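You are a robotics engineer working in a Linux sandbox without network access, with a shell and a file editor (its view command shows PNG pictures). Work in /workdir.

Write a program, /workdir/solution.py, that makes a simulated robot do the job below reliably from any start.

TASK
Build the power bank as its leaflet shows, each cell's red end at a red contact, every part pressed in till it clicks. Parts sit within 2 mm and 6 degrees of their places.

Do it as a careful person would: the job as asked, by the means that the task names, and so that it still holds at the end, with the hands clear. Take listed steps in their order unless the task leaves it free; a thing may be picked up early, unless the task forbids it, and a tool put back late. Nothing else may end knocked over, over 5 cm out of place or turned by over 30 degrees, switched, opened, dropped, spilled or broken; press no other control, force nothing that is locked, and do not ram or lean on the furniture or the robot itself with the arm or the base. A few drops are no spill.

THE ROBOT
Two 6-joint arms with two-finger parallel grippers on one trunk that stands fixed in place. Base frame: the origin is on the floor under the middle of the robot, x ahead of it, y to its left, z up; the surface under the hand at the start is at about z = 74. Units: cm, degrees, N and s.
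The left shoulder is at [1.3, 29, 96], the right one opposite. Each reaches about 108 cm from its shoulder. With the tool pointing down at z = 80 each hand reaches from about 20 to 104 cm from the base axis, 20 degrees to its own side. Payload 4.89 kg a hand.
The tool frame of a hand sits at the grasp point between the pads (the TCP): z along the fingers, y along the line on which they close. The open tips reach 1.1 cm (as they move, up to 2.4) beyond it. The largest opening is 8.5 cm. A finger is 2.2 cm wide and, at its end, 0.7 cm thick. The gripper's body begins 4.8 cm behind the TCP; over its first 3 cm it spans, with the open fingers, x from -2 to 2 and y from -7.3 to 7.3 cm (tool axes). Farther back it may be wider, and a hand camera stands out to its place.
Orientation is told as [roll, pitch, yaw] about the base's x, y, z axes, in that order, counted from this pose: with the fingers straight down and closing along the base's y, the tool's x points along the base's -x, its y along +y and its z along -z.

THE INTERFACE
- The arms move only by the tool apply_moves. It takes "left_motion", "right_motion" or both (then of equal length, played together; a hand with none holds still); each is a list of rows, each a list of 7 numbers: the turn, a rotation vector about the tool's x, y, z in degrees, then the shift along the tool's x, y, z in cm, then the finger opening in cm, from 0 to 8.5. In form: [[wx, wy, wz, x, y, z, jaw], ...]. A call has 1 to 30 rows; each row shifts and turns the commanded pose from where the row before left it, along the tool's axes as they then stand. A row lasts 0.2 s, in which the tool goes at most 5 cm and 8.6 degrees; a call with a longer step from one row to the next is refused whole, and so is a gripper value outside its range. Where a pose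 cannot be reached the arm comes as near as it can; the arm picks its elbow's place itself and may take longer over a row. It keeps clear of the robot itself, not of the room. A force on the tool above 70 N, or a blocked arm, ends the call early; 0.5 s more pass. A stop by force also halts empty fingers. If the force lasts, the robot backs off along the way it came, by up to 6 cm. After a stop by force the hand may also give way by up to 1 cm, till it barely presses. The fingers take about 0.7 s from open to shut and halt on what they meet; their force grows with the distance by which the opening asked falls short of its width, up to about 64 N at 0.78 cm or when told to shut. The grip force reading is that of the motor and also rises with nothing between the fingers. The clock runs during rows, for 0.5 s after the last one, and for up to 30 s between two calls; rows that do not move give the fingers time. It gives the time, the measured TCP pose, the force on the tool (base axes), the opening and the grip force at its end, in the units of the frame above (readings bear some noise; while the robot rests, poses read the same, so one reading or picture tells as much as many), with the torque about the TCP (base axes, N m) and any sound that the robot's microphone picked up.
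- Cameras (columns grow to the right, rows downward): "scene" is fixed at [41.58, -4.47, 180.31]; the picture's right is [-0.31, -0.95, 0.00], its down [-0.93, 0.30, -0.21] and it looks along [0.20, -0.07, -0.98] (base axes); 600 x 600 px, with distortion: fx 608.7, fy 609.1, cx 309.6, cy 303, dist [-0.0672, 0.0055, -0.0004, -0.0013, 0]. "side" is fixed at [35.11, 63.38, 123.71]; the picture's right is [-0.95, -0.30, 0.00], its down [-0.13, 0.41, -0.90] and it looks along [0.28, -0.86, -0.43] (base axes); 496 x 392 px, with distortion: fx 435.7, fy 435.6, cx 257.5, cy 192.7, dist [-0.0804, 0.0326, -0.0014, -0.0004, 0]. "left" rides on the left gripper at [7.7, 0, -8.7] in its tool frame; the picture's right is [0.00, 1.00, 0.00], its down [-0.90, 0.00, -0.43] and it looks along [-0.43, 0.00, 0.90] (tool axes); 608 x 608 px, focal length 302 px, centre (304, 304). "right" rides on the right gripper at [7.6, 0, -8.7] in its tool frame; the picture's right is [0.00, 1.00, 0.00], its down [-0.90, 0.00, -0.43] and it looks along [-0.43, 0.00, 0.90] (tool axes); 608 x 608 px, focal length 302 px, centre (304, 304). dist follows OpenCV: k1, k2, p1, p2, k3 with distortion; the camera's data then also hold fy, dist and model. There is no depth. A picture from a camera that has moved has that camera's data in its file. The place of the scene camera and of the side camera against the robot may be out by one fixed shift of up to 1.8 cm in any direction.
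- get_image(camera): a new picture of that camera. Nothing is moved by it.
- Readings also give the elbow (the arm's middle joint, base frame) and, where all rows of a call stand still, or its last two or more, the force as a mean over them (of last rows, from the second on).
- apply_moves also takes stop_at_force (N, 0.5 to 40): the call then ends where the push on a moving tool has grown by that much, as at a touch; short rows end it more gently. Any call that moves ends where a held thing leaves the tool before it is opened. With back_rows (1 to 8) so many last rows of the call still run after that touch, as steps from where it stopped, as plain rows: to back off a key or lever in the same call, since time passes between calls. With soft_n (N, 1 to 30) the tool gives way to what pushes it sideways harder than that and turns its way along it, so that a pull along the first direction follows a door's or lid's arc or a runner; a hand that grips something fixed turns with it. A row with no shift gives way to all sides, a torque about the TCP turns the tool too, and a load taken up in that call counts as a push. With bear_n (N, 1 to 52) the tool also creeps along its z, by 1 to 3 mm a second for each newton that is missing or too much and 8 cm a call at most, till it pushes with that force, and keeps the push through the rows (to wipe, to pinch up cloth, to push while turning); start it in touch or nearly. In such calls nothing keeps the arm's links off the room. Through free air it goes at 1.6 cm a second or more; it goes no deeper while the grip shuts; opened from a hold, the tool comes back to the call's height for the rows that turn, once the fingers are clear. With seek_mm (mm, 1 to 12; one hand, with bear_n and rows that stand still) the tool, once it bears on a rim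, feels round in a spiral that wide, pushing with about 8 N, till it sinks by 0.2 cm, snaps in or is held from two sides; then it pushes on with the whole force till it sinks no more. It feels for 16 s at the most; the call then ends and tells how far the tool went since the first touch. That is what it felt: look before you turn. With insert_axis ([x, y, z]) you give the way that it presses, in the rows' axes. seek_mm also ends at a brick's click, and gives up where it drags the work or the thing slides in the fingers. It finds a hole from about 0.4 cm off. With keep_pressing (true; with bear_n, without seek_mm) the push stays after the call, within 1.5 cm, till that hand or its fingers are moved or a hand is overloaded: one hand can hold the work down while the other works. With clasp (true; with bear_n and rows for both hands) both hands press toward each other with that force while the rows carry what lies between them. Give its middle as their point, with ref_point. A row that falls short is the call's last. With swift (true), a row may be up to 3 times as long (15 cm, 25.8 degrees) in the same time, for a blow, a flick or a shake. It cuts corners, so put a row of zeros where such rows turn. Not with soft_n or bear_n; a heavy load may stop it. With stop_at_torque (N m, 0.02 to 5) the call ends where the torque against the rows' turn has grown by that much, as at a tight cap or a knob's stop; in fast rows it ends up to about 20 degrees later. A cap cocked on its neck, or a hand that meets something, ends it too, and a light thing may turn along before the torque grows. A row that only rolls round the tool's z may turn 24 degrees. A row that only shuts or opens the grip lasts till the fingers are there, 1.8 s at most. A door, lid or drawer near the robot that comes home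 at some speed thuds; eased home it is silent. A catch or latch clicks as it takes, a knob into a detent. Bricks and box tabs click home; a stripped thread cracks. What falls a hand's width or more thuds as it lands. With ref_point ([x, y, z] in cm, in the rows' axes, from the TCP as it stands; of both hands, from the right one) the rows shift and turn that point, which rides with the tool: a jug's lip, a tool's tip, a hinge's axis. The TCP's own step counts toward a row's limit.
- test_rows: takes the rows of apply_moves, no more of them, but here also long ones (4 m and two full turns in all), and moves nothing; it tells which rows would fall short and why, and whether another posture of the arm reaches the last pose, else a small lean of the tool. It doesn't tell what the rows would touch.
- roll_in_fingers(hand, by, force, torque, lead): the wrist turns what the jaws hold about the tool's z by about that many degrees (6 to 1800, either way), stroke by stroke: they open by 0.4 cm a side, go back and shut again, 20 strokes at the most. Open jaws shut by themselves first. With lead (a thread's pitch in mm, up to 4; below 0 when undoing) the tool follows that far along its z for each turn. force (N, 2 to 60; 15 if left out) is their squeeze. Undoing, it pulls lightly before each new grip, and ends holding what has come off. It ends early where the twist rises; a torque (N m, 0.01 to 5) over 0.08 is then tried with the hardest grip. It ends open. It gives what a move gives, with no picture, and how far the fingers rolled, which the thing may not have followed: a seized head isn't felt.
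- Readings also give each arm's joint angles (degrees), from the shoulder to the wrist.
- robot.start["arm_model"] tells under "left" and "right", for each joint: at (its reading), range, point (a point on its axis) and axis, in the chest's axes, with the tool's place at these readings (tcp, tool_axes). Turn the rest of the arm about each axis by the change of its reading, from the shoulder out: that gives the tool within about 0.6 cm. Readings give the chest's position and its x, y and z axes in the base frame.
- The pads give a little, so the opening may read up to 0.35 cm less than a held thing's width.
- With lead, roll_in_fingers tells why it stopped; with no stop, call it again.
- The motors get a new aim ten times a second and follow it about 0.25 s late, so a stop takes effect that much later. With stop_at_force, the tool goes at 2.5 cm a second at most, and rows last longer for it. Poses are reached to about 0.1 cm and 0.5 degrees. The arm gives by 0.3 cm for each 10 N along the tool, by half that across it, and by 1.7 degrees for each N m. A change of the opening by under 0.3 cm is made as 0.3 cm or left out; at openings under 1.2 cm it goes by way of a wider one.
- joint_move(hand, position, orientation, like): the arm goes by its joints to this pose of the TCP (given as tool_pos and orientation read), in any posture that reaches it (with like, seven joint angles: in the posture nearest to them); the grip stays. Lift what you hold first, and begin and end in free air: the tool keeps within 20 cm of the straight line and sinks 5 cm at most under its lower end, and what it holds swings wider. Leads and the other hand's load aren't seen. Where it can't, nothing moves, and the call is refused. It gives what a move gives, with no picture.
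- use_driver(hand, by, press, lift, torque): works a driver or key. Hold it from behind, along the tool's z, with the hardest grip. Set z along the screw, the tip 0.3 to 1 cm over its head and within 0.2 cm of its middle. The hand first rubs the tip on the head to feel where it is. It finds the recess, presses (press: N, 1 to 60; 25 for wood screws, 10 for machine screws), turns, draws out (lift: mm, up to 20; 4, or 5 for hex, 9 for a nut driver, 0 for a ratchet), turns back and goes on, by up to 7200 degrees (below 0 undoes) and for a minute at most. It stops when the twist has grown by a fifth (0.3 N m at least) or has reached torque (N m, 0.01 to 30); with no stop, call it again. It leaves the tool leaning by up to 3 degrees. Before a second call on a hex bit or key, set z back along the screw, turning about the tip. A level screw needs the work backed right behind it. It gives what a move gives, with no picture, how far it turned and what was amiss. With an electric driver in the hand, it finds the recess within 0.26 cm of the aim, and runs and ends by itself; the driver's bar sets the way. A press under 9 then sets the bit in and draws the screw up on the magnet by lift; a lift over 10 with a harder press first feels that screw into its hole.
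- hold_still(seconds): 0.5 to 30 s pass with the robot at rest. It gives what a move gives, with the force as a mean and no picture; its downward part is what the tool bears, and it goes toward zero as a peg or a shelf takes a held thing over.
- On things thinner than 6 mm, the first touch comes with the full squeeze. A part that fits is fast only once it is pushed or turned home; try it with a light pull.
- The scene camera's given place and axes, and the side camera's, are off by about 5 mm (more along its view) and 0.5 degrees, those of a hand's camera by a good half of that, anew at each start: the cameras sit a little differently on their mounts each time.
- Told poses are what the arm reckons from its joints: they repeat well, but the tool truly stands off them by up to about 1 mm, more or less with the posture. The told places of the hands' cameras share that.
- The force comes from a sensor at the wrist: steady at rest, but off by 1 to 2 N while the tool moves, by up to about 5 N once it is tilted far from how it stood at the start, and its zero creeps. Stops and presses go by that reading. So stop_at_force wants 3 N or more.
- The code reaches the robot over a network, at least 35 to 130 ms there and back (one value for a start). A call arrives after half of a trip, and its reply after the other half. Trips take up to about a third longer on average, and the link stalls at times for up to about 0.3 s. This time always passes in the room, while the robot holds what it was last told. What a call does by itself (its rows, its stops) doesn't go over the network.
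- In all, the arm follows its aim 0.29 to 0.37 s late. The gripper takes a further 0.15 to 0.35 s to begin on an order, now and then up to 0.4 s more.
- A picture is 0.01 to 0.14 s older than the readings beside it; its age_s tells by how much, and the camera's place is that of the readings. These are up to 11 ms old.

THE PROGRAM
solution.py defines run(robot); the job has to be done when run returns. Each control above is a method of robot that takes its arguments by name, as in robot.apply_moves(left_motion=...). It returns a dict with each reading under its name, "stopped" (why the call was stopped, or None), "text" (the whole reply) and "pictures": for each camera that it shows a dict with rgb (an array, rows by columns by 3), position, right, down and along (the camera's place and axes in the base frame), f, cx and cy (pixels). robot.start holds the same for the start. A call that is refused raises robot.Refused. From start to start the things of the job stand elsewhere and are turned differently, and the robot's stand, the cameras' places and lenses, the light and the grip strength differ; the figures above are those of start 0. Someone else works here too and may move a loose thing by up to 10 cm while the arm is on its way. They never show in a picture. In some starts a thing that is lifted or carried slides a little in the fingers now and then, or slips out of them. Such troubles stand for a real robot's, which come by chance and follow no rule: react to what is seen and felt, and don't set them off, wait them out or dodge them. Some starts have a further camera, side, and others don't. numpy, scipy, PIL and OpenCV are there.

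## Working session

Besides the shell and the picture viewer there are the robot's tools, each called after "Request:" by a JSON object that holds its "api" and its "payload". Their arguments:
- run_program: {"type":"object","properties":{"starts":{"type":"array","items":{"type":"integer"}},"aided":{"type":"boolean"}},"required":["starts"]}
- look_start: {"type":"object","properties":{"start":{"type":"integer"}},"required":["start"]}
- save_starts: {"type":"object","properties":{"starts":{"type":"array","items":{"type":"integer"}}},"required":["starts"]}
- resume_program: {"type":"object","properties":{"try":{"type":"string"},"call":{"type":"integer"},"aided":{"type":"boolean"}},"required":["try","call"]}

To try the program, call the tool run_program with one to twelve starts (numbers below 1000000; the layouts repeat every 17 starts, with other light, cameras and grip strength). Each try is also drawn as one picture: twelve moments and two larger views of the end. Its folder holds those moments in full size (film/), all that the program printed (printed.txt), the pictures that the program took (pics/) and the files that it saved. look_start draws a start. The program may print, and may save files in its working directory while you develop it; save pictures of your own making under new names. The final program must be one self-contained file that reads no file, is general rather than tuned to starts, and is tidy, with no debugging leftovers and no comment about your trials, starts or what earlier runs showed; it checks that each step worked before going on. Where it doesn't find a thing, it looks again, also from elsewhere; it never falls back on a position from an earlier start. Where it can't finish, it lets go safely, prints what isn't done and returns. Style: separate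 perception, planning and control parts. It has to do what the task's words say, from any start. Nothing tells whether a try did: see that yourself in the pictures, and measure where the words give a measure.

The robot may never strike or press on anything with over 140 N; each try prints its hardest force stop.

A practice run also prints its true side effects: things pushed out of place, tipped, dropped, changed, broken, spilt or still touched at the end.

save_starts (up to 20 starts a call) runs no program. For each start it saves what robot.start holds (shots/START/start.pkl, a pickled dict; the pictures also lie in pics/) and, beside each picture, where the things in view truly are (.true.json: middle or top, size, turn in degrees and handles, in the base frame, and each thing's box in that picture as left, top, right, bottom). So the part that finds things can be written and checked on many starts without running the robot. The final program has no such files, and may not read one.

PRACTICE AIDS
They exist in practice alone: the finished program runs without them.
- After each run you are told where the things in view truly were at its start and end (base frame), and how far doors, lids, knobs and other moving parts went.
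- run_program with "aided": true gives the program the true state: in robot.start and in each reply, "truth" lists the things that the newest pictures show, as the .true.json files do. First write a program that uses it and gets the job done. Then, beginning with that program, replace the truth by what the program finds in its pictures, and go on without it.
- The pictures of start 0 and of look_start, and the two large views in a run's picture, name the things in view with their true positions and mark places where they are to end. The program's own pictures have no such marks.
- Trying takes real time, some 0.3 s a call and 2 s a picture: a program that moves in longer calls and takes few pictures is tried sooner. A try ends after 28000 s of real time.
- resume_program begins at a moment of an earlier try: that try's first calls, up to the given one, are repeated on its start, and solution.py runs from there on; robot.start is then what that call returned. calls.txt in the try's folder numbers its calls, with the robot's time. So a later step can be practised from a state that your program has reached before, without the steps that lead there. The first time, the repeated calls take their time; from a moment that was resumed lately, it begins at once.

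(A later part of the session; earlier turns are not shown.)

```bash
cd /workdir; sed -n 420,680p dev/p4_control.py
```

```text
        height = max(height, self.headroom + 1.5 - place[2])
        arm, poses = max(((arm, views_around(arm.reach, arm.pose, place, height)) for arm in self.by_turn),
                         key=lambda option: len(option[1]))
        views = []
        for pose in poses if len(poses) > 1 else []:
            self.use(arm)
            arm.jaw = 8.5
            arm.travel(pose, self.headroom)
            views.append(arm.look())
        return views

    def come_over(self, arm, hand, opening):
        self.use(arm)
        arm.jaw = opening
        arm.travel(hand @ frame(z=3), self.headroom)

    def take_as_it_lies(self, part, pose, seat, relief, doubt):
        for arm in self.by_turn if tilt_of(pose) < (6 if part is FUSE else 28) else []:
            grasp = plan_grasp(arm.reach, arm.pose, part, pose, seat, relief, doubt)
            if grasp and grasp.cost < 4.5:
                self.come_over(arm, grasp.pose @ grasp.hand, grasp.opening)
                self.lift(part, grasp.pose, grasp.pose @ grasp.hand, part.width, grasp.grazes or part is PANE)
                self.scene.stray = None
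                return True
        return False

    def turn_over(self, part, pose, relief, doubt):
        """Pinches a part as it lies and lays it in the open, as nearly upright as the hand can lean."""
        for pinch, arm in product(pinches(part, pose, relief, doubt), self.by_turn):
            if all(arm.reach.allows(pinch.hand @ frame(z=back)) for back in (0, 6)):
                self.come_over(arm, pinch.hand, pinch.opening)
                self.lift(part, pose, pinch.hand, pinch.width, pinch.grazes, 1.2)
                self.lay_aside(pinch.lean)
                return True
        return False

    def hand_over(self, pose, relief, doubt):
        """Takes a fuse that lies flat by its foot and gives it to the other hand, which takes its head."""
        flat, hand = fuse_by_its_foot(pose)
        giver = next((arm for arm in self.by_turn if arm.reach.allows(hand)), None)
        opening = FUSE.width + 1
        if abs(pose[2, 0]) < 0.97 or not giver or relief.leeway(hand, opening, FUSE.width) < -0.2 or doubt(hand, opening) > 1:
            return False
        self.come_over(giver, hand, opening)
        self.lift(FUSE, flat, hand, FUSE.width, True)
        taker, (_, hold) = self.by_turn[1], holds_on(FUSE)[0]
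        place = meeting(self.scene.room.table, *(hold if arm is taker else inverse(giver.grip) for arm in self.arms))
        giver.travel(place @ inverse(giver.grip), self.headroom)
        pose, views, taker.jaw = giver.pose @ giver.grip, [], opening
        for side in (-4, 4):
            taker.travel(pose @ hold @ frame(0, side, 4.5), self.headroom)
            views.append(taker.look())
        fingers = [(giver.pose, box) for box in hand_blocks(FUSE.width)]
        pose, support = follow(FUSE, pose, views, HANDED, lambda view: fingers, 0.5, 0)
        if min(support) < 0.4:
            raise Setback("the fuse is not where it should be in the other hand")
        taker.move(pose @ hold @ frame(z=2.5))
        taker.seize(FUSE, pose, pose @ hold @ frame(z=0.1), FUSE.width, True)
        self.arm, self.scene.stray = taker, None
        giver.let_go(1.0)
        giver.move(giver.aim @ frame(z=4), stride=1.0)
        self.park(giver)
        return True

    def lay_aside(self, lean):
        scene, arm = self.scene, self.arm
        sites, relief = scene.clearings(arm.load, self.SIDING), scene.relief()
        goals = (plan_put_down(arm.reach, arm.load, arm.grip, pitch, sites, relief) for pitch in (lean, lean / 2, 0))
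        goal = next((goal for goal in goals if goal is not None), None)
        if goal is None:
            raise Setback(f"there is no room to lay down the {arm.load.name}")
        self.put_down(goal)

    def put_down(self, goal):
        """Lowers the load by touch from above this pose of the hand; it is then the stray part."""
        arm = self.arm
        arm.travel(raised(goal, 0.9), self.headroom)
        arm.bear_down(raised(goal, -0.6), 2.5, 0.2)
        self.scene.stray = arm.let_go(1.0)
        arm.move(raised(arm.aim @ frame(z=2), 0.5), raised(arm.aim @ frame(z=3), 2), stride=1.5)

    # ------------------------------------------------------------ setting and pressing

    def lay_out_shell(self):
        """Moves the bottom shell to the building site."""
        scene = self.scene
        if not self.surveys:
            self.survey()
        site = scene.clearings(WHITE, self.SITE, but=next(iter(scene.loose.get(WHITE, [])), None))[0]
        self.take(WHITE, site)
        self.arm.travel(raised(site @ inverse(self.arm.grip), 0.9), self.headroom)
        self.arm.bear_down(raised(site @ inverse(self.arm.grip), -0.4), 3, 0.2)
        pose = self.arm.let_go(1.0)
        scene.bank = frame(*pose[:2, 3], scene.room.table, yaw_of(pose))
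        self.arm.move(raised(self.arm.aim, 3))

    def fit(self):
        """Takes the step's part, sets it into its seat, presses it home and checks it; goes on from any of these."""
        if self.step in self.scene.done:
            return
        if not self.clicked:
            self.take(self.step.part, self.scene.seat(self.step))
        if self.arm.load:
            self.set_in(self.step, self.line_up(self.step))
        if not self.clicked:
            self.press_home(self.step)
        self.check_seated(self.step)

    def line_up(self, step):
        """Measures the seat and the held part; returns the hand's pose with the part in its seat."""
        scene, arm, part = self.scene, self.arm, step.part
        hover = self.headroom - 0.25 - scene.room.table - step.seat[2, 3] - part.bottom
        if part.half[0] < 3:
            hover -= max(0, LOOSE_TOP - scene.height())
        for _ in range(5):
            over = raised(scene.seat(step) @ inverse(arm.grip), hover)
            views = []
            for pose in seat_views(part, scene.bank, over, arm.pose):
                arm.travel(pose, self.headroom - 0.25)
                views.append(arm.look())
                self.measure_load(views[-1])
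            if self.measure_bank(views):
                goal = scene.seat(step) @ inverse(arm.grip)
                if apart(goal, over) < (0.5 if part.half[0] < 3 else 1.5):
                    arm.move(raised(goal, hover), stride=3.0)
                    return goal
            elif not self.spot_bank(views):
                self.find_bank()
        scene.stray = arm.pose @ arm.grip
        raise Setback(f"the seat of the {part.name} is not to be seen")

    def set_in(self, step, goal):
        """Lowers the held part into its seat and lets go of it."""
        arm = self.arm
        lower = {CELL: self.slide_in_cell, FUSE: self.push_in_fuse}.get(step.part, self.lower_part)
        if not lower(step, goal):
            arm.move(raised(goal, step.release + 1.5), stride=1.0)
            raise Setback(f"the {step.part.name} does not enter its seat")
        self.scene.stray = arm.let_go()
        arm.move(raised(goal, step.release + 2.5), stride=1.0)

    def lower_part(self, step, goal):
        self.arm.settle(raised(goal, step.release + 0.45), 0.05)
        return self.arm.bear_down(raised(goal, step.release), 5, 0.25) < 0.3

    def slide_in_cell(self, step, goal):
        """Dips the red end into the bay and feels for the contact there, which moves the bank a little."""
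        scene, arm = self.scene, self.arm
        short, pushed, centred = (scene.seat(step) @ frame(x, 0, step.release, 0, 7) @ inverse(arm.grip) for x in (-0.2, 0.45, 0.21))
        arm.move(raised(short, 1.0), raised(short, 0.5))
        if arm.bear_down(short, 5, 0.25) > 0.25:
            return False
        arm.move(pushed, stride=0.25)
        arm.move(frame(*(centred - pushed)[:2, 3]) @ frame(*(arm.pose - arm.aim)[:2, 3]) @ arm.aim)
        scene.bank = scene.bank @ frame(0.2)
        return True

    def push_in_fuse(self, step, goal):
        """Aims once more from just above the slot and pushes the fuse in while holding it."""
        arm = self.arm
        arm.move(raised(goal, 1.0))
        view = arm.look()
        self.measure_load(view)
        self.measure_bank([view], shifts=(0.15,), least=0.5)
        goal = self.scene.seat(step) @ inverse(arm.grip)
        arm.settle(raised(goal, 0.85), 0.02)
        return arm.bear_down(raised(goal, -0.1), 38, 0.25) < 0.5 or arm.clicked

    def press_home(self, step):
        """Checks how the part lies in its seat and presses it with the shut fingers till it clicks."""
        scene, arm, part = self.scene, self.arm, step.part
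        tips = self.facing(scene.seat(step)) @ frame(z=step.face + fingertip(0))
        if apart(arm.pose, tips) > 1:
            arm.jaw = part.width + 0.5
            arm.travel(raised(tips, 2.5), self.headroom)
        for turn, spot_x in enumerate(step.spots * (1 if len(step.spots) > 1 else 2)):
            view = arm.look()
            pose, (support,) = follow(part, raised(scene.seat(step), 0.5 * step.release), [view], LYING / 3)
            if part.half[0] < 5:
                self.measure_bank([view], [(pose, part.box(0.1))], (0.4,))
            if part is not PANE and (support < 0.35 or apart(pose, scene.seat(step)) > 0.45):
                break
            tips = self.facing(scene.seat(step) @ frame(spot_x, 0, step.face + fingertip(0)))
            arm.jaw = 0
            arm.move(raised(tips, 2.5), raised(tips, 2.5))
            arm.set_jaw(0)
            arm.move(raised(tips, 0.6 * step.release + 0.15))
            limit = 28 if part is CELL and turn + self.presses == 0 else self.FULL_PRESS
            height = arm.bear_down(raised(tips, -0.5), limit) - 0.5
            arm.move(raised(tips, 2.5), stride=1.5)
            if arm.clicked and height < 0.2:
                return
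            if self.presses > 2 and height < 0.05:
                print(f"The {part.name} is pressed down to its depth, but no click was heard.")
                return
            arm.set_jaw(part.width + 0.5)
        self.presses += 1
        raise Setback(f"the {part.name} has not clicked in")

    def facing(self, pose):
        """This pose of the hand or its half turn, whichever is nearer."""
        return min((pose, pose @ frame(yaw=180)), key=lambda hand: abs(wrapped(yaw_of(hand) - yaw_of(self.arm.pose))))

    def check_seated(self, step):
        """Looks down on a part that has clicked and on the bank, which the press may have shifted."""
        scene, arm, part = self.scene, self.arm, step.part
        scene.done.append(step)
        scene.stray, arm.jaw = None, 3
        arm.travel(top_view(arm.reach, part, self.facing(scene.seat(step)), self.headroom + 0.5), self.headroom)
        view = arm.look()
        if self.measure_bank([view]) and part is not PANE:
            pose, _ = follow(part, scene.seat(step), [view], FLAT, shift=0.4)
            if apart(pose, scene.seat(step)) > 0.2:
                print(f"The {part.name} has clicked but seems {10 * apart(pose, scene.seat(step)):.0f} mm off its place.")

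    # ------------------------------------------------------------ getting clear

    def recover(self):
        """Lifts the hands clear and parks the idle one; the working one keeps what it still holds."""
        for arm in self.by_turn[::-1]:
            try:
                arm.play([arm.aim] * 2)
                if arm.load and (arm.has_lost or arm.clicked or arm is not self.arm):
                    pose = arm.let_go(0.4 if arm.clicked else 1.0)
                    self.scene.stray = pose if arm is self.arm else self.scene.stray
                elif not arm.load and arm.squeeze > 4 and arm.opening > 0.05:
                    arm.set_jaw(arm.opening + 0.8)
                back = arm.pose @ frame(z=2.5)
                arm.move(back, raised(back, max(0, self.headroom + 2.5 - back[2, 3])), stride=1.5)
                if arm is not self.arm:
                    self.park(arm)
            except Setback as setback:
                print(f"Setback: {setback}")

    def finish(self):
        """Puts down what is still held and takes the hands away."""
        if self.arm.load:
            self.persist(lambda: self.arm.load and self.lay_aside(0))
        self.arm.jaw = 8.5
        self.park(self.arm)


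def run(robot):
    builder = Builder(robot)
    try:
        builder.build()
    except (Setback, robot.Refused) as reason:
        print(f"Giving up: {reason}")
    try:
        builder.finish()
    except (Setback, robot.Refused) as reason:
        print(f"The hands may not be clear: {reason}")
    missing = [step.part.name for step in LEAFLET if step not in builder.scene.done]
    print("Not fitted: " + ", ".join(missing) if missing else "The power bank is built; every part clicked in.")
```

```bash
cd /workdir; cat dev/p3_planning.py
```

```text
# ===================================================================== Planning

LOOSE_TOP = 2.5     # no loose part stands higher above the table


def distance_to(solids, points):
    """How near the points come to the solids."""
    nearest = np.inf
    for pose, box in solids:
        local = carry(inverse(pose), points)
        nearest = min(nearest, np.linalg.norm(local - np.clip(local, *box), axis=-1).min())
    return nearest


@lru_cache(maxsize=256)
def hand_points(opening):
    """Points on the underside of the fingers, the gripper and its camera."""
    boxes = [*hand_blocks(opening), block((-10, -2.4), (-2.5, 2.5), (6.5, 12)), block((-3.8, 3.8), (-3, 3), (7.8, 18)),
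             block((-5, 5), (-5, 5), (18, 30))]
    return np.concatenate([lattice(np.linspace(low[0], high[0], 8), np.linspace(low[1], high[1], 4), low[2])
                           for low, high in boxes])


class Relief:
    """How high the known things stand, as a map of the table."""
    CORNER, GRAIN, SIZE = np.array([10, -90]), 0.1, np.array([1000, 1500])

    def __init__(self, solids, table):
        self.heights = np.full(self.SIZE[::-1], table, np.float32)
        for corners in sorted((carry(pose, lattice(*box.T)) for pose, box in solids), key=lambda at: at[:, 2].max()):
            cv2.fillConvexPoly(self.heights, cv2.convexHull(self.cells(corners)), corners[:, 2].max())

    def cells(self, points):
        return np.int32(np.clip(np.rint((points[:, :2] - self.CORNER) / self.GRAIN), 0, self.SIZE - 1))

    def clearance(self, points):
        x, y = self.cells(points).T
        return np.min(points[:, 2] - self.heights[y, x])

    def leeway(self, hand, opening, width):
        """How far a hand that closes from this opening to this width could still sink."""
        return min(self.clearance(carry(hand, hand_points(round(gap, 1)))) for gap in (opening, width))

    def crowds(self, hand, opening):
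        """Whether something stands right beside the open fingers."""
        return self.clearance(carry(hand, hand_points(round(opening + 0.6, 1)) * [1.25, 1, 1])) < -0.25


class Scene:
    """What is built so far and where the other parts are believed to be."""

    def __init__(self):
        self.room = Room(TABLE)
        self.loose = {}             # for each kind of part its likely poses, the surest first
        self.bank = None            # the pose of the bottom shell, once it lies on the building site
        self.done = []
        self.stray = None           # where the part in work is, unless it is at its first place or held for its seat

    def wanted(self):
        parts = [step.part for step in LEAFLET if step not in self.done]
        return Counter(parts if self.bank is not None else [WHITE, *parts])

    def seat(self, step):
        return self.bank @ step.seat

    def height(self):
        return max([WHITE.top] + [step.seat[2, 3] + step.part.top for step in self.done])

    def layer(self):
        """The topmost shell, its pose in the bank and the steps that are done in it."""
        part, seat, steps = WHITE, np.eye(4), []
        for step in self.done:
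            part, seat, steps = (step.part, step.seat, []) if step.part in (GREY, COVER) else (part, seat, [*steps, step])
        return part, seat, steps

    def host(self):
        """The topmost shell as it looks now, and its pose in the bank."""
        part, seat, steps = self.layer()
        cells = np.array([step.seat[:3, 3] - seat[:3, 3] for step in steps if step.part is CELL])
        return replace(filled(part, cells), rests=(seat[2, 3],)), seat

    def bank_solids(self, grow=0.0):
        if self.bank is None:
            return []
        return [(self.bank, replace(WHITE, top=self.height()).box(grow))]

    def built_solids(self):
        """The walls of the topmost shell and what is seated in it."""
        if self.bank is None:
            return []
        host, place = self.host()
        inside = [(self.seat(step), step.part.box()) for step in self.layer()[2] if step.part is not CELL]
        return [(self.bank @ place, wall) for wall in host.walls or [host.box()]] + inside

    def loose_parts(self, but=None):
        wanted = self.wanted()
        others = wanted - Counter([] if self.stray is None else list(wanted)[:1])
        return [(part, pose) for part, poses in self.loose.items() for pose in poses[:others[part]] if pose is not but]

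    def loose_solids(self, but=None):
        return [(pose, part.box()) for part, pose in self.loose_parts(but)]

    def relief(self, but=None):
        return Relief(self.loose_solids(but) + self.built_solids(), self.room.table)

    def colours(self):
        """Where the known things show their colours, as (colour, points)."""
        things = self.loose_parts() + [(step.part, self.seat(step)) for step in self.layer()[2]]
        known = [(colour, carry(pose, 1.08 * part.skin.points[part.skin.colours == colour]))
                 for part, pose in things if part.skin for colour in set(part.skin.colours)]
        if self.bank is not None:
            known += [("white", carry(self.bank, lattice(*WHITE.box(0.2).T)))]
        if self.layer()[0] is COVER:
            known += [("shaded", carry(self.bank, oblong(PORT_X, WINDOW_Y, 1.5, 1.3, self.height())))]
        return known

    def lies(self, part):
        """The heights and tilts at which a fallen part is looked for right side up."""
        table, top = self.room.table, self.height()
        if part in (CELL, FUSE, BUTTON):
            return []
        if part.skin:
            return [frame(z=table + level) for level in np.arange(0.15, top + 0.5, 0.8)]
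        tilts = [frame(roll=roll) for roll in range(-56, 57, 14)] + [frame(pitch=pitch) for pitch in (-12, -6, 6, 12)]
        return [frame(z=table + top), *(raised(tilt, table - carry(tilt, lattice(*part.box().T))[:, 2].min()) for tilt in tilts)]

    def find(self, part, views, near, radius):
        return find_fallen(part, views, near, radius, self.room, self.lies(part), self.colours(), self.built_solids())

    def seat_under(self, part, pose):
        """The open step in whose seat a part lies ready to be pressed, or None."""
        steps = [step for step in LEAFLET if step not in self.done and step.part is part and self.bank is not None]
        for step, turn in product(steps, part.turns):
            offset = inverse(self.seat(step)) @ pose @ frame(yaw=turn)
            if (step.seat[2, 3] == steps[0].seat[2, 3] and np.all(np.abs(offset[:3, 3]) < [0.2, 0.35, step.release + 0.1])
                    and abs(yaw_of(offset)) < 16 / max(1, part.half[0]) and tilt_of(offset) < 10):
                return step
        return None

    def revise(self, part, old, *new):
        """Puts new knowledge of a loose part in place of the old."""
        self.loose[part] = [*new, *(pose for pose in self.loose.get(part, [])
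                                    if pose is not old and all(apart(pose, other) > 1.2 for other in new))]

    def clearings(self, part, around, but=None):
        """Bare places for a part near a point, lengthwise across the robot's front, the best first."""
        room, others = self.room, self.loose_solids(but) + self.bank_solids()
        length, width = np.maximum(part.half, 2.5)
        footprint = lattice(np.linspace(-length, length, 13), (-width, 0, width), 0.5)
        surround = lattice(np.linspace(-length - 1.7, length + 1.7, 15), np.linspace(-width - 2.4, width + 2.4, 7), 0.5)

        def merit(site):
            points = carry(site, surround)
            bare = room.bare[np.searchsorted(room.XS, points[:, 0]), np.searchsorted(room.YS, points[:, 1])]
            free = min(distance_to(others, carry(site, footprint)), 4.5)
            return 3 * free + 20 * bare.mean() - 0.25 * np.linalg.norm(site[:2, 3] - around)

        sites = [frame(around[0] + x, around[1] + y, room.table, -90) for x in range(-8, 13) for y in range(-12, 15, 2)]
        return sorted(sites, key=merit, reverse=True)


class Reach:
    """What one arm can reach in the room, from the lengths of its links."""
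    SPAN, SIDE_STEP, WRIST, HAND, GIRTH = 80.5, 13.4, 10.0, 24.2, 7.5

    def __init__(self, start, side, room):
        self.shoulder = np.add(start["chest position"], start["arm_model"][side]["point"][0])
        self.inward, self.room = 1 if side == "right" else -1, room
        self.park = frame(74, self.shoulder[1] + 4 * self.inward, room.table + 36)

    def heading(self, hand):
        x, y, _ = carry(hand, (0, 0, self.HAND)) - self.shoulder
        return np.degrees(np.arctan2(y, x) - self.inward * np.arcsin(min(1, self.SIDE_STEP / np.hypot(x, y))))

    def wound(self, hand):
        """The hand's yaw as the wrist comes to it without passing its stop."""
        heading = self.heading(hand)
        return heading + wrapped(yaw_of(hand) - heading)

    def allows(self, hand, points=hand_points(5)):
        """Whether the hand can be at this pose, with the arm and these points of it clear of the room."""
        across = frame(yaw=self.heading(hand))[:3, 1]
        outward = np.cross(across, hand[:3, 2])
        outward /= np.linalg.norm(outward)
        wrist = carry(hand, (0, 0, self.HAND)) - self.WRIST * outward - self.inward * self.SIDE_STEP * across
        points = carry(hand, points)
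        return (np.linalg.norm(wrist - self.shoulder) < self.SPAN and outward @ hand[:3, 0] > np.cos(np.radians(163))
                and min(wrist[1] - self.GIRTH, points[:, 1].min() - 0.3) > self.room.wall
                and wrist[2] - self.GIRTH > self.room.table + LOOSE_TOP + 2
                and not self.room.behind_leaflet(points, 0.5).any())

    def between(self, start, goal, stride=4.5, sweep=8.0):
        """Poses along the straight way, near enough together for one row each."""
        first, last = (np.r_[pose[:3, 3], self.wound(pose), pitch_of(pose), roll_of(pose)] for pose in (start, goal))
        span = last - first
        count = int(max(np.linalg.norm(span[:3]) / stride, np.abs(span[3:]).sum() / sweep)) + 1
        return [frame(*(first + span * k / count)) for k in range(1, count + 1)]

    def route(self, start, goal, level, points):
        """Corners of a way on which these points of the hand and its load stay above a level."""
        ends = [raised(pose, max(0, level - carry(pose, points)[:, 2].min())) for pose in (start, goal)]
        leave, arrive = (frame(0.4 * (58 - pose[0, 3]), 0.4 * (-12 - pose[1, 3]), 2) @ pose for pose in ends)
        righted = [levelled(raised(pose, 2)) for pose in (leave, arrive)]
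        for middle in ([], [leave], [arrive], [leave, arrive], righted):
            corners = [ends[0], *middle, ends[1]]
            poses = [pose for pair in zip(corners, corners[1:]) for pose in self.between(*pair)]
            if all(self.allows(pose, points) for pose in poses[1:-1]):
                break
        return [*corners, goal]


# ---------------------------------------------------------------- grasps for seating

@dataclass(eq=False)
class Grasp:
    pose: np.ndarray            # the part's pose, under the turn in which it will be seated
    hand: np.ndarray            # the hand's pose relative to the part
    opening: float
    cost: float
    grazes: bool                # the fingertips come down to what the part lies on


def holds_on(part):
    """Poses of the hand relative to a part with which it can be seated, as (cost, pose), the plainest first."""
    shifts = (0, -2, 2, -4, 4) if part.half[0] > 5 else (0,)
    holds = []
    for flip, shift, pitch in product((0, 180), shifts, (0,) if part is CELL else (0, -12, 12, -24, 24)):
        drop = 1.1 * np.sin(np.radians(abs(pitch)))
        level = max(part.tip_level, min(part.bottom + 0.25, part.tip_level) + drop)
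        if level < part.top - 0.15:
            hand = frame(part.grip_shift + shift, 0, level, flip, pitch) @ frame(z=fingertip(part.width))
            holds.append((flip / 300 + abs(shift) / 2 + abs(pitch) / 5, hand))
    return sorted(holds, key=lambda hold: hold[0])


def plan_grasp(reach, now, part, pose, seat, relief, doubt=lambda hand, opening: 0):
    """The best grasp on a part with which this arm can also bring it to its seat, or None.

    `doubt` gives further costs for a pose of the hand.
    """
    best = None
    for cost, hand in holds_on(part):
        if best and cost > best.cost:
            break
        if not reach.allows(seat @ hand):
            continue
        for turn, margin in product(part.turns, (part.margin, 0.7)):
            turned, opening = pose @ frame(yaw=turn), part.width + margin
            place = turned @ hand
            leeway = relief.leeway(place, opening, part.width)
            if leeway > -0.2 and all(reach.allows(raised(place, lift), hand_points(opening)) for lift in (0, 6)):
                winding = sum(abs(reach.wound(place) - reach.wound(other)) for other in (now, seat @ hand))
                crossing = max(0, reach.inward * place[1, 3] - 12)
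                total = (cost + winding / 500 + 2 * relief.crowds(place, opening) + 5 * max(0, -leeway) + crossing / 4
                         + part.margin - margin + doubt(place, opening))
                if not best or total < best.cost:
                    best = Grasp(turned, hand, opening, total, leeway < 0.1)
    return best


def plan_drag(reach, part, pose):
    """How to hook a part that lies along the wall and draw it out: (opening, first pose, last pose) or None."""
    opening = float(np.clip(2 * part.half[0] - 2, 0, 8))
    facing = levelled(pose) @ frame(yaw=90 if pose[0, 0] < 0 else -90)
    way = next((way for way in range(2, 18) if reach.allows(frame(*pose[:3, 3] + (0, way, 3)))), None)
    for (flip, pitch), shift in product(((0, -27), (0, -32), (180, 45), (180, 52)), (0, -0.35, 0.35)):
        lean = np.radians(abs(pitch))
        behind = part.half[1] + 0.3 + 1.1 * np.cos(lean) + (part.top - part.bottom) * np.tan(lean)
        tips = facing @ frame(behind, shift * opening, part.bottom + 0.25 + 1.1 * np.sin(lean), flip, pitch)
        hook = tips @ frame(z=fingertip(opening))
        if way and reach.allows(hook, hand_points(opening)):
            return opening, hook, frame(y=way + 2.5) @ hook
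    return None


# ---------------------------------------------------------------- righting a fallen part

@dataclass(eq=False)
class Pinch:
    hand: np.ndarray            # the hand's pose in the room
    width: float
    opening: float
    lean: float                 # the hand's pitch when it puts the part down again
    cost: float
    grazes: bool


def closings(part, pose):
    """Attitudes of a hand over a part, each with the angle between its closing line and the part's nearest axis."""
    axes = np.concatenate([(pose @ frame(yaw=turn))[:3, :3].T for turn in part.turns])
    angles = {(round(np.degrees(np.arctan2(-x, y))), round(share * np.clip(np.degrees(np.arcsin(z)), -26, 26)))
              for x, y, z in [*axes, *-axes, *ring(1, [0])[::2]] if abs(z) < 0.9 for share in (0, 1)}
    attitudes = [frame(yaw=yaw, roll=roll) for yaw, roll in sorted(angles)]
    return [(attitude, np.degrees(np.arccos(min(1, np.abs(axes @ attitude[:3, 1]).max())))) for attitude in attitudes]


def bite(points):
    """Where fingers around x = 0 meet these points: (middle, width, level up to which they hold), or None."""
    across = points[np.abs(points[:, 0]) < 1.25, 1]
    if not len(across):
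        return None
    sides = [points[(np.abs(points[:, 0]) < 0.9) & (np.abs(points[:, 1] - y) < 0.03), 2] for y in (across.min(), across.max())]
    if min(map(len, sides)) == 0:
        return None
    return (across.min() + across.max()) / 2, np.ptp(across), min((side.mean() + side.max()) / 2 for side in sides)


def best_lean(part, grip, opening):
    """The hand's pitch at which a held part is best put down to bring it nearer to upright, and the cost.

    A fuse can't stand, so it is laid flat.
    """
    leans = np.arange(-25, 66, 5)
    ups = np.c_[-np.sin(np.radians(leans)), 0 * leans, np.cos(np.radians(leans))]
    tilt = np.degrees(np.arccos(np.clip(np.abs(ups @ grip[:3, 0]) if part is FUSE else ups @ grip[:3, 2], -1, 1)))
    fall = (carry(grip, part.surface) @ ups.T).min(0) - (hand_points(round(opening, 1)) @ ups.T).min(0)
    cost = np.minimum(tilt / 12, 4 + np.abs(tilt - 90) / 25) + 3 * np.maximum(fall + 0.1, 0) + np.abs(leans) / 60
    return leans[np.argmin(cost)], cost.min()


def pinches(part, pose, relief, doubt):
    """Ways to take hold of a part however it lies, the best first."""
    points, found = carry(pose, part.surface), []
    for (attitude, skew), pitch in product(closings(part, pose), (0, -10, -20, -30, 15, 30)):
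        base = frame(*part.middle(pose)) @ attitude @ frame(pitch=pitch)
        local = carry(inverse(base), points)
        span = min(np.ptp(local[:, 0]) / 2 + 0.5, 8)
        for share, margin in product(np.linspace(-1, 1, 11), (1.4, 0.7)):
            middle, width, level = bite(local - [share * span, 0, 0]) or (0, np.inf, 0)
            if width + margin > 8.5:
                continue
            hand = base @ frame(share * span, middle, level + fingertip(width))
            leeway = relief.leeway(hand, width + margin, width)
            depth = min(leeway, 0.6)
            if depth > 0.1:
                hand = raised(hand, -depth)
                lean, cost = best_lean(part, inverse(hand) @ pose, width)
                cost += (skew / 8 + 4 * (0.6 - depth) + share ** 2 + abs(pitch) / 25 + abs(roll_of(attitude)) / 40
                         + 1.4 - margin + relief.crowds(hand, width + margin) + doubt(hand, width + margin))
                found.append(Pinch(hand, width, width + margin, lean, cost, leeway < depth + 0.1))
    return sorted(found, key=lambda pinch: pinch.cost)


def plan_put_down(reach, part, grip, lean, sites, relief):
    """A pose of the hand, leaning so much, at which it or its load touches the table at one of these sites."""
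    load = carry(grip, part.surface)
    points = np.r_[hand_points(4), load]
    for site, yaw in product(sites[:40], reach.inward * np.array([-90, 90] if part.half[0] > 5 else [-45, 0, -75, 45, 75])):
        hand = frame(yaw=yaw, pitch=lean)
        x, y, _ = site[:3, 3] - carry(hand, load).mean(0)
        hand = frame(x, y, site[2, 3] - carry(hand, points)[:, 2].min()) @ hand
        if reach.allows(hand) and relief.clearance(carry(hand, points * [1.2, 1.2, 1])) > -0.3:
            return hand
    return None


def fuse_by_its_foot(pose):
    """The pose of a fuse that lies about flat, made quite flat, and a pose of the hand that leaves its head free."""
    heading = np.degrees(np.arctan2(-pose[1, 2], -pose[0, 2]))
    flat = frame(*carry(pose, (0, 0, 1.2)), heading, -90) @ frame(z=-1.2)
    return flat, flat @ frame(-0.15, 0, 0, 180, -90) @ frame(z=fingertip(FUSE.width))


def meeting(table, right, left):
    """The pose of a part at which both hands, posed like this relative to it, lean equally to their own sides."""
    up, across = right[:3, 2] + left[:3, 2], left[:3, 2] - right[:3, 2]
    up, across = up / np.linalg.norm(up), across / np.linalg.norm(across)
    pose = frame(57, 0, table + 9)
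    pose[:3, :3] = np.cross(across, up), across, up
    return pose


# ---------------------------------------------------------------- viewpoints

def top_view(reach, part, hand, level):
    """A pose above a grasp from which the camera looks down on the part, the fingertips above this level."""
    above = raised(hand, level + 2.4 - hand[2, 3])
    forward = levelled(hand)[:3, 0]
    options = [(3, 5), (0, 6), (-4, 8)] if part.half[0] > 5 else [(7, 0), (4, 2), (0, 4), (-4, 6)]
    poses = [frame(*(ahead * forward + [0, 0, rise])) @ above for ahead, rise in options]
    return next((pose for pose in poses if reach.allows(pose)), raised(above, 3))


def seat_views(part, bank, over, now):
    """Poses from which the camera sees the seat past a held part, given the pose right over the seat."""
    if part is CELL:
        x, y, _ = carry(inverse(bank), over[:3, 3])
        ahead = 3 * np.sign(over[:3, 0] @ bank[:3, 0]) - x
        shifts = [bank[:3, :2] @ (ahead, side - y) for side in (-6.5, 6.5)]
    elif part.half[0] > 5:
        shifts = [side * levelled(over)[:3, 1] for side in (-7.5, 7.5)]
    else:
        return [over]
    poses = sorted((frame(*shift) @ over for shift in shifts), key=lambda pose: apart(pose, now))
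    return poses[:1] if part is CELL else poses


def calibration_views(shell):
    """Hand poses turned and tilted about a shell, which reveal how the camera is mounted."""
    stations = [(-4, 5, 0, 0, 0), (4, -5, 0, 18, 0), (3, 3, 45, 0, 20), (-5, 0, 90, -12, 0), (5, 0, 90, 22, 0),
                (0, -3, 135, 0, -20), (-3, -5, 180, 0, 0), (0, 5, 180, 0, 0)]
    return [shell @ frame(x, y, 1, *attitude) @ frame(4, 0, 9) for x, y, *attitude in stations]


def survey_views(side, table, again):
    """Poses from which one hand's camera takes in its half of the table; others each time."""
    y = (-33 if side == "right" else 9) + (0, 4, -2)[again % 3]
    return [frame(x + (0, -4, 3)[again % 3], y, table + 24) for x in (52, 77)]


def search_places(table, now):
    """Places all over the table around which a lost part is looked for, the nearest first."""
    return sorted((frame(x, y, table) for x in (42, 59, 76) for y in (-36, -18, 0, 18)), key=lambda place: apart(place, now))


def views_around(reach, now, place, height):
    """Three poses, with the TCP this high above a place, from which the camera sees it from different sides."""
    spread = (height + 9) / 15
    options = [[frame(*place, yaw) @ frame(7.7 - spread * x, spread * y, height) for x, y in ((10, 0), (-1, 8), (-1, -8))]
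               for yaw in (yaw_of(now), 0, -90, 90)]
    options = [[pose for pose in poses if reach.allows(pose) and pose[0, 3] > 30] for poses in options]
    return max(options, key=len)
```

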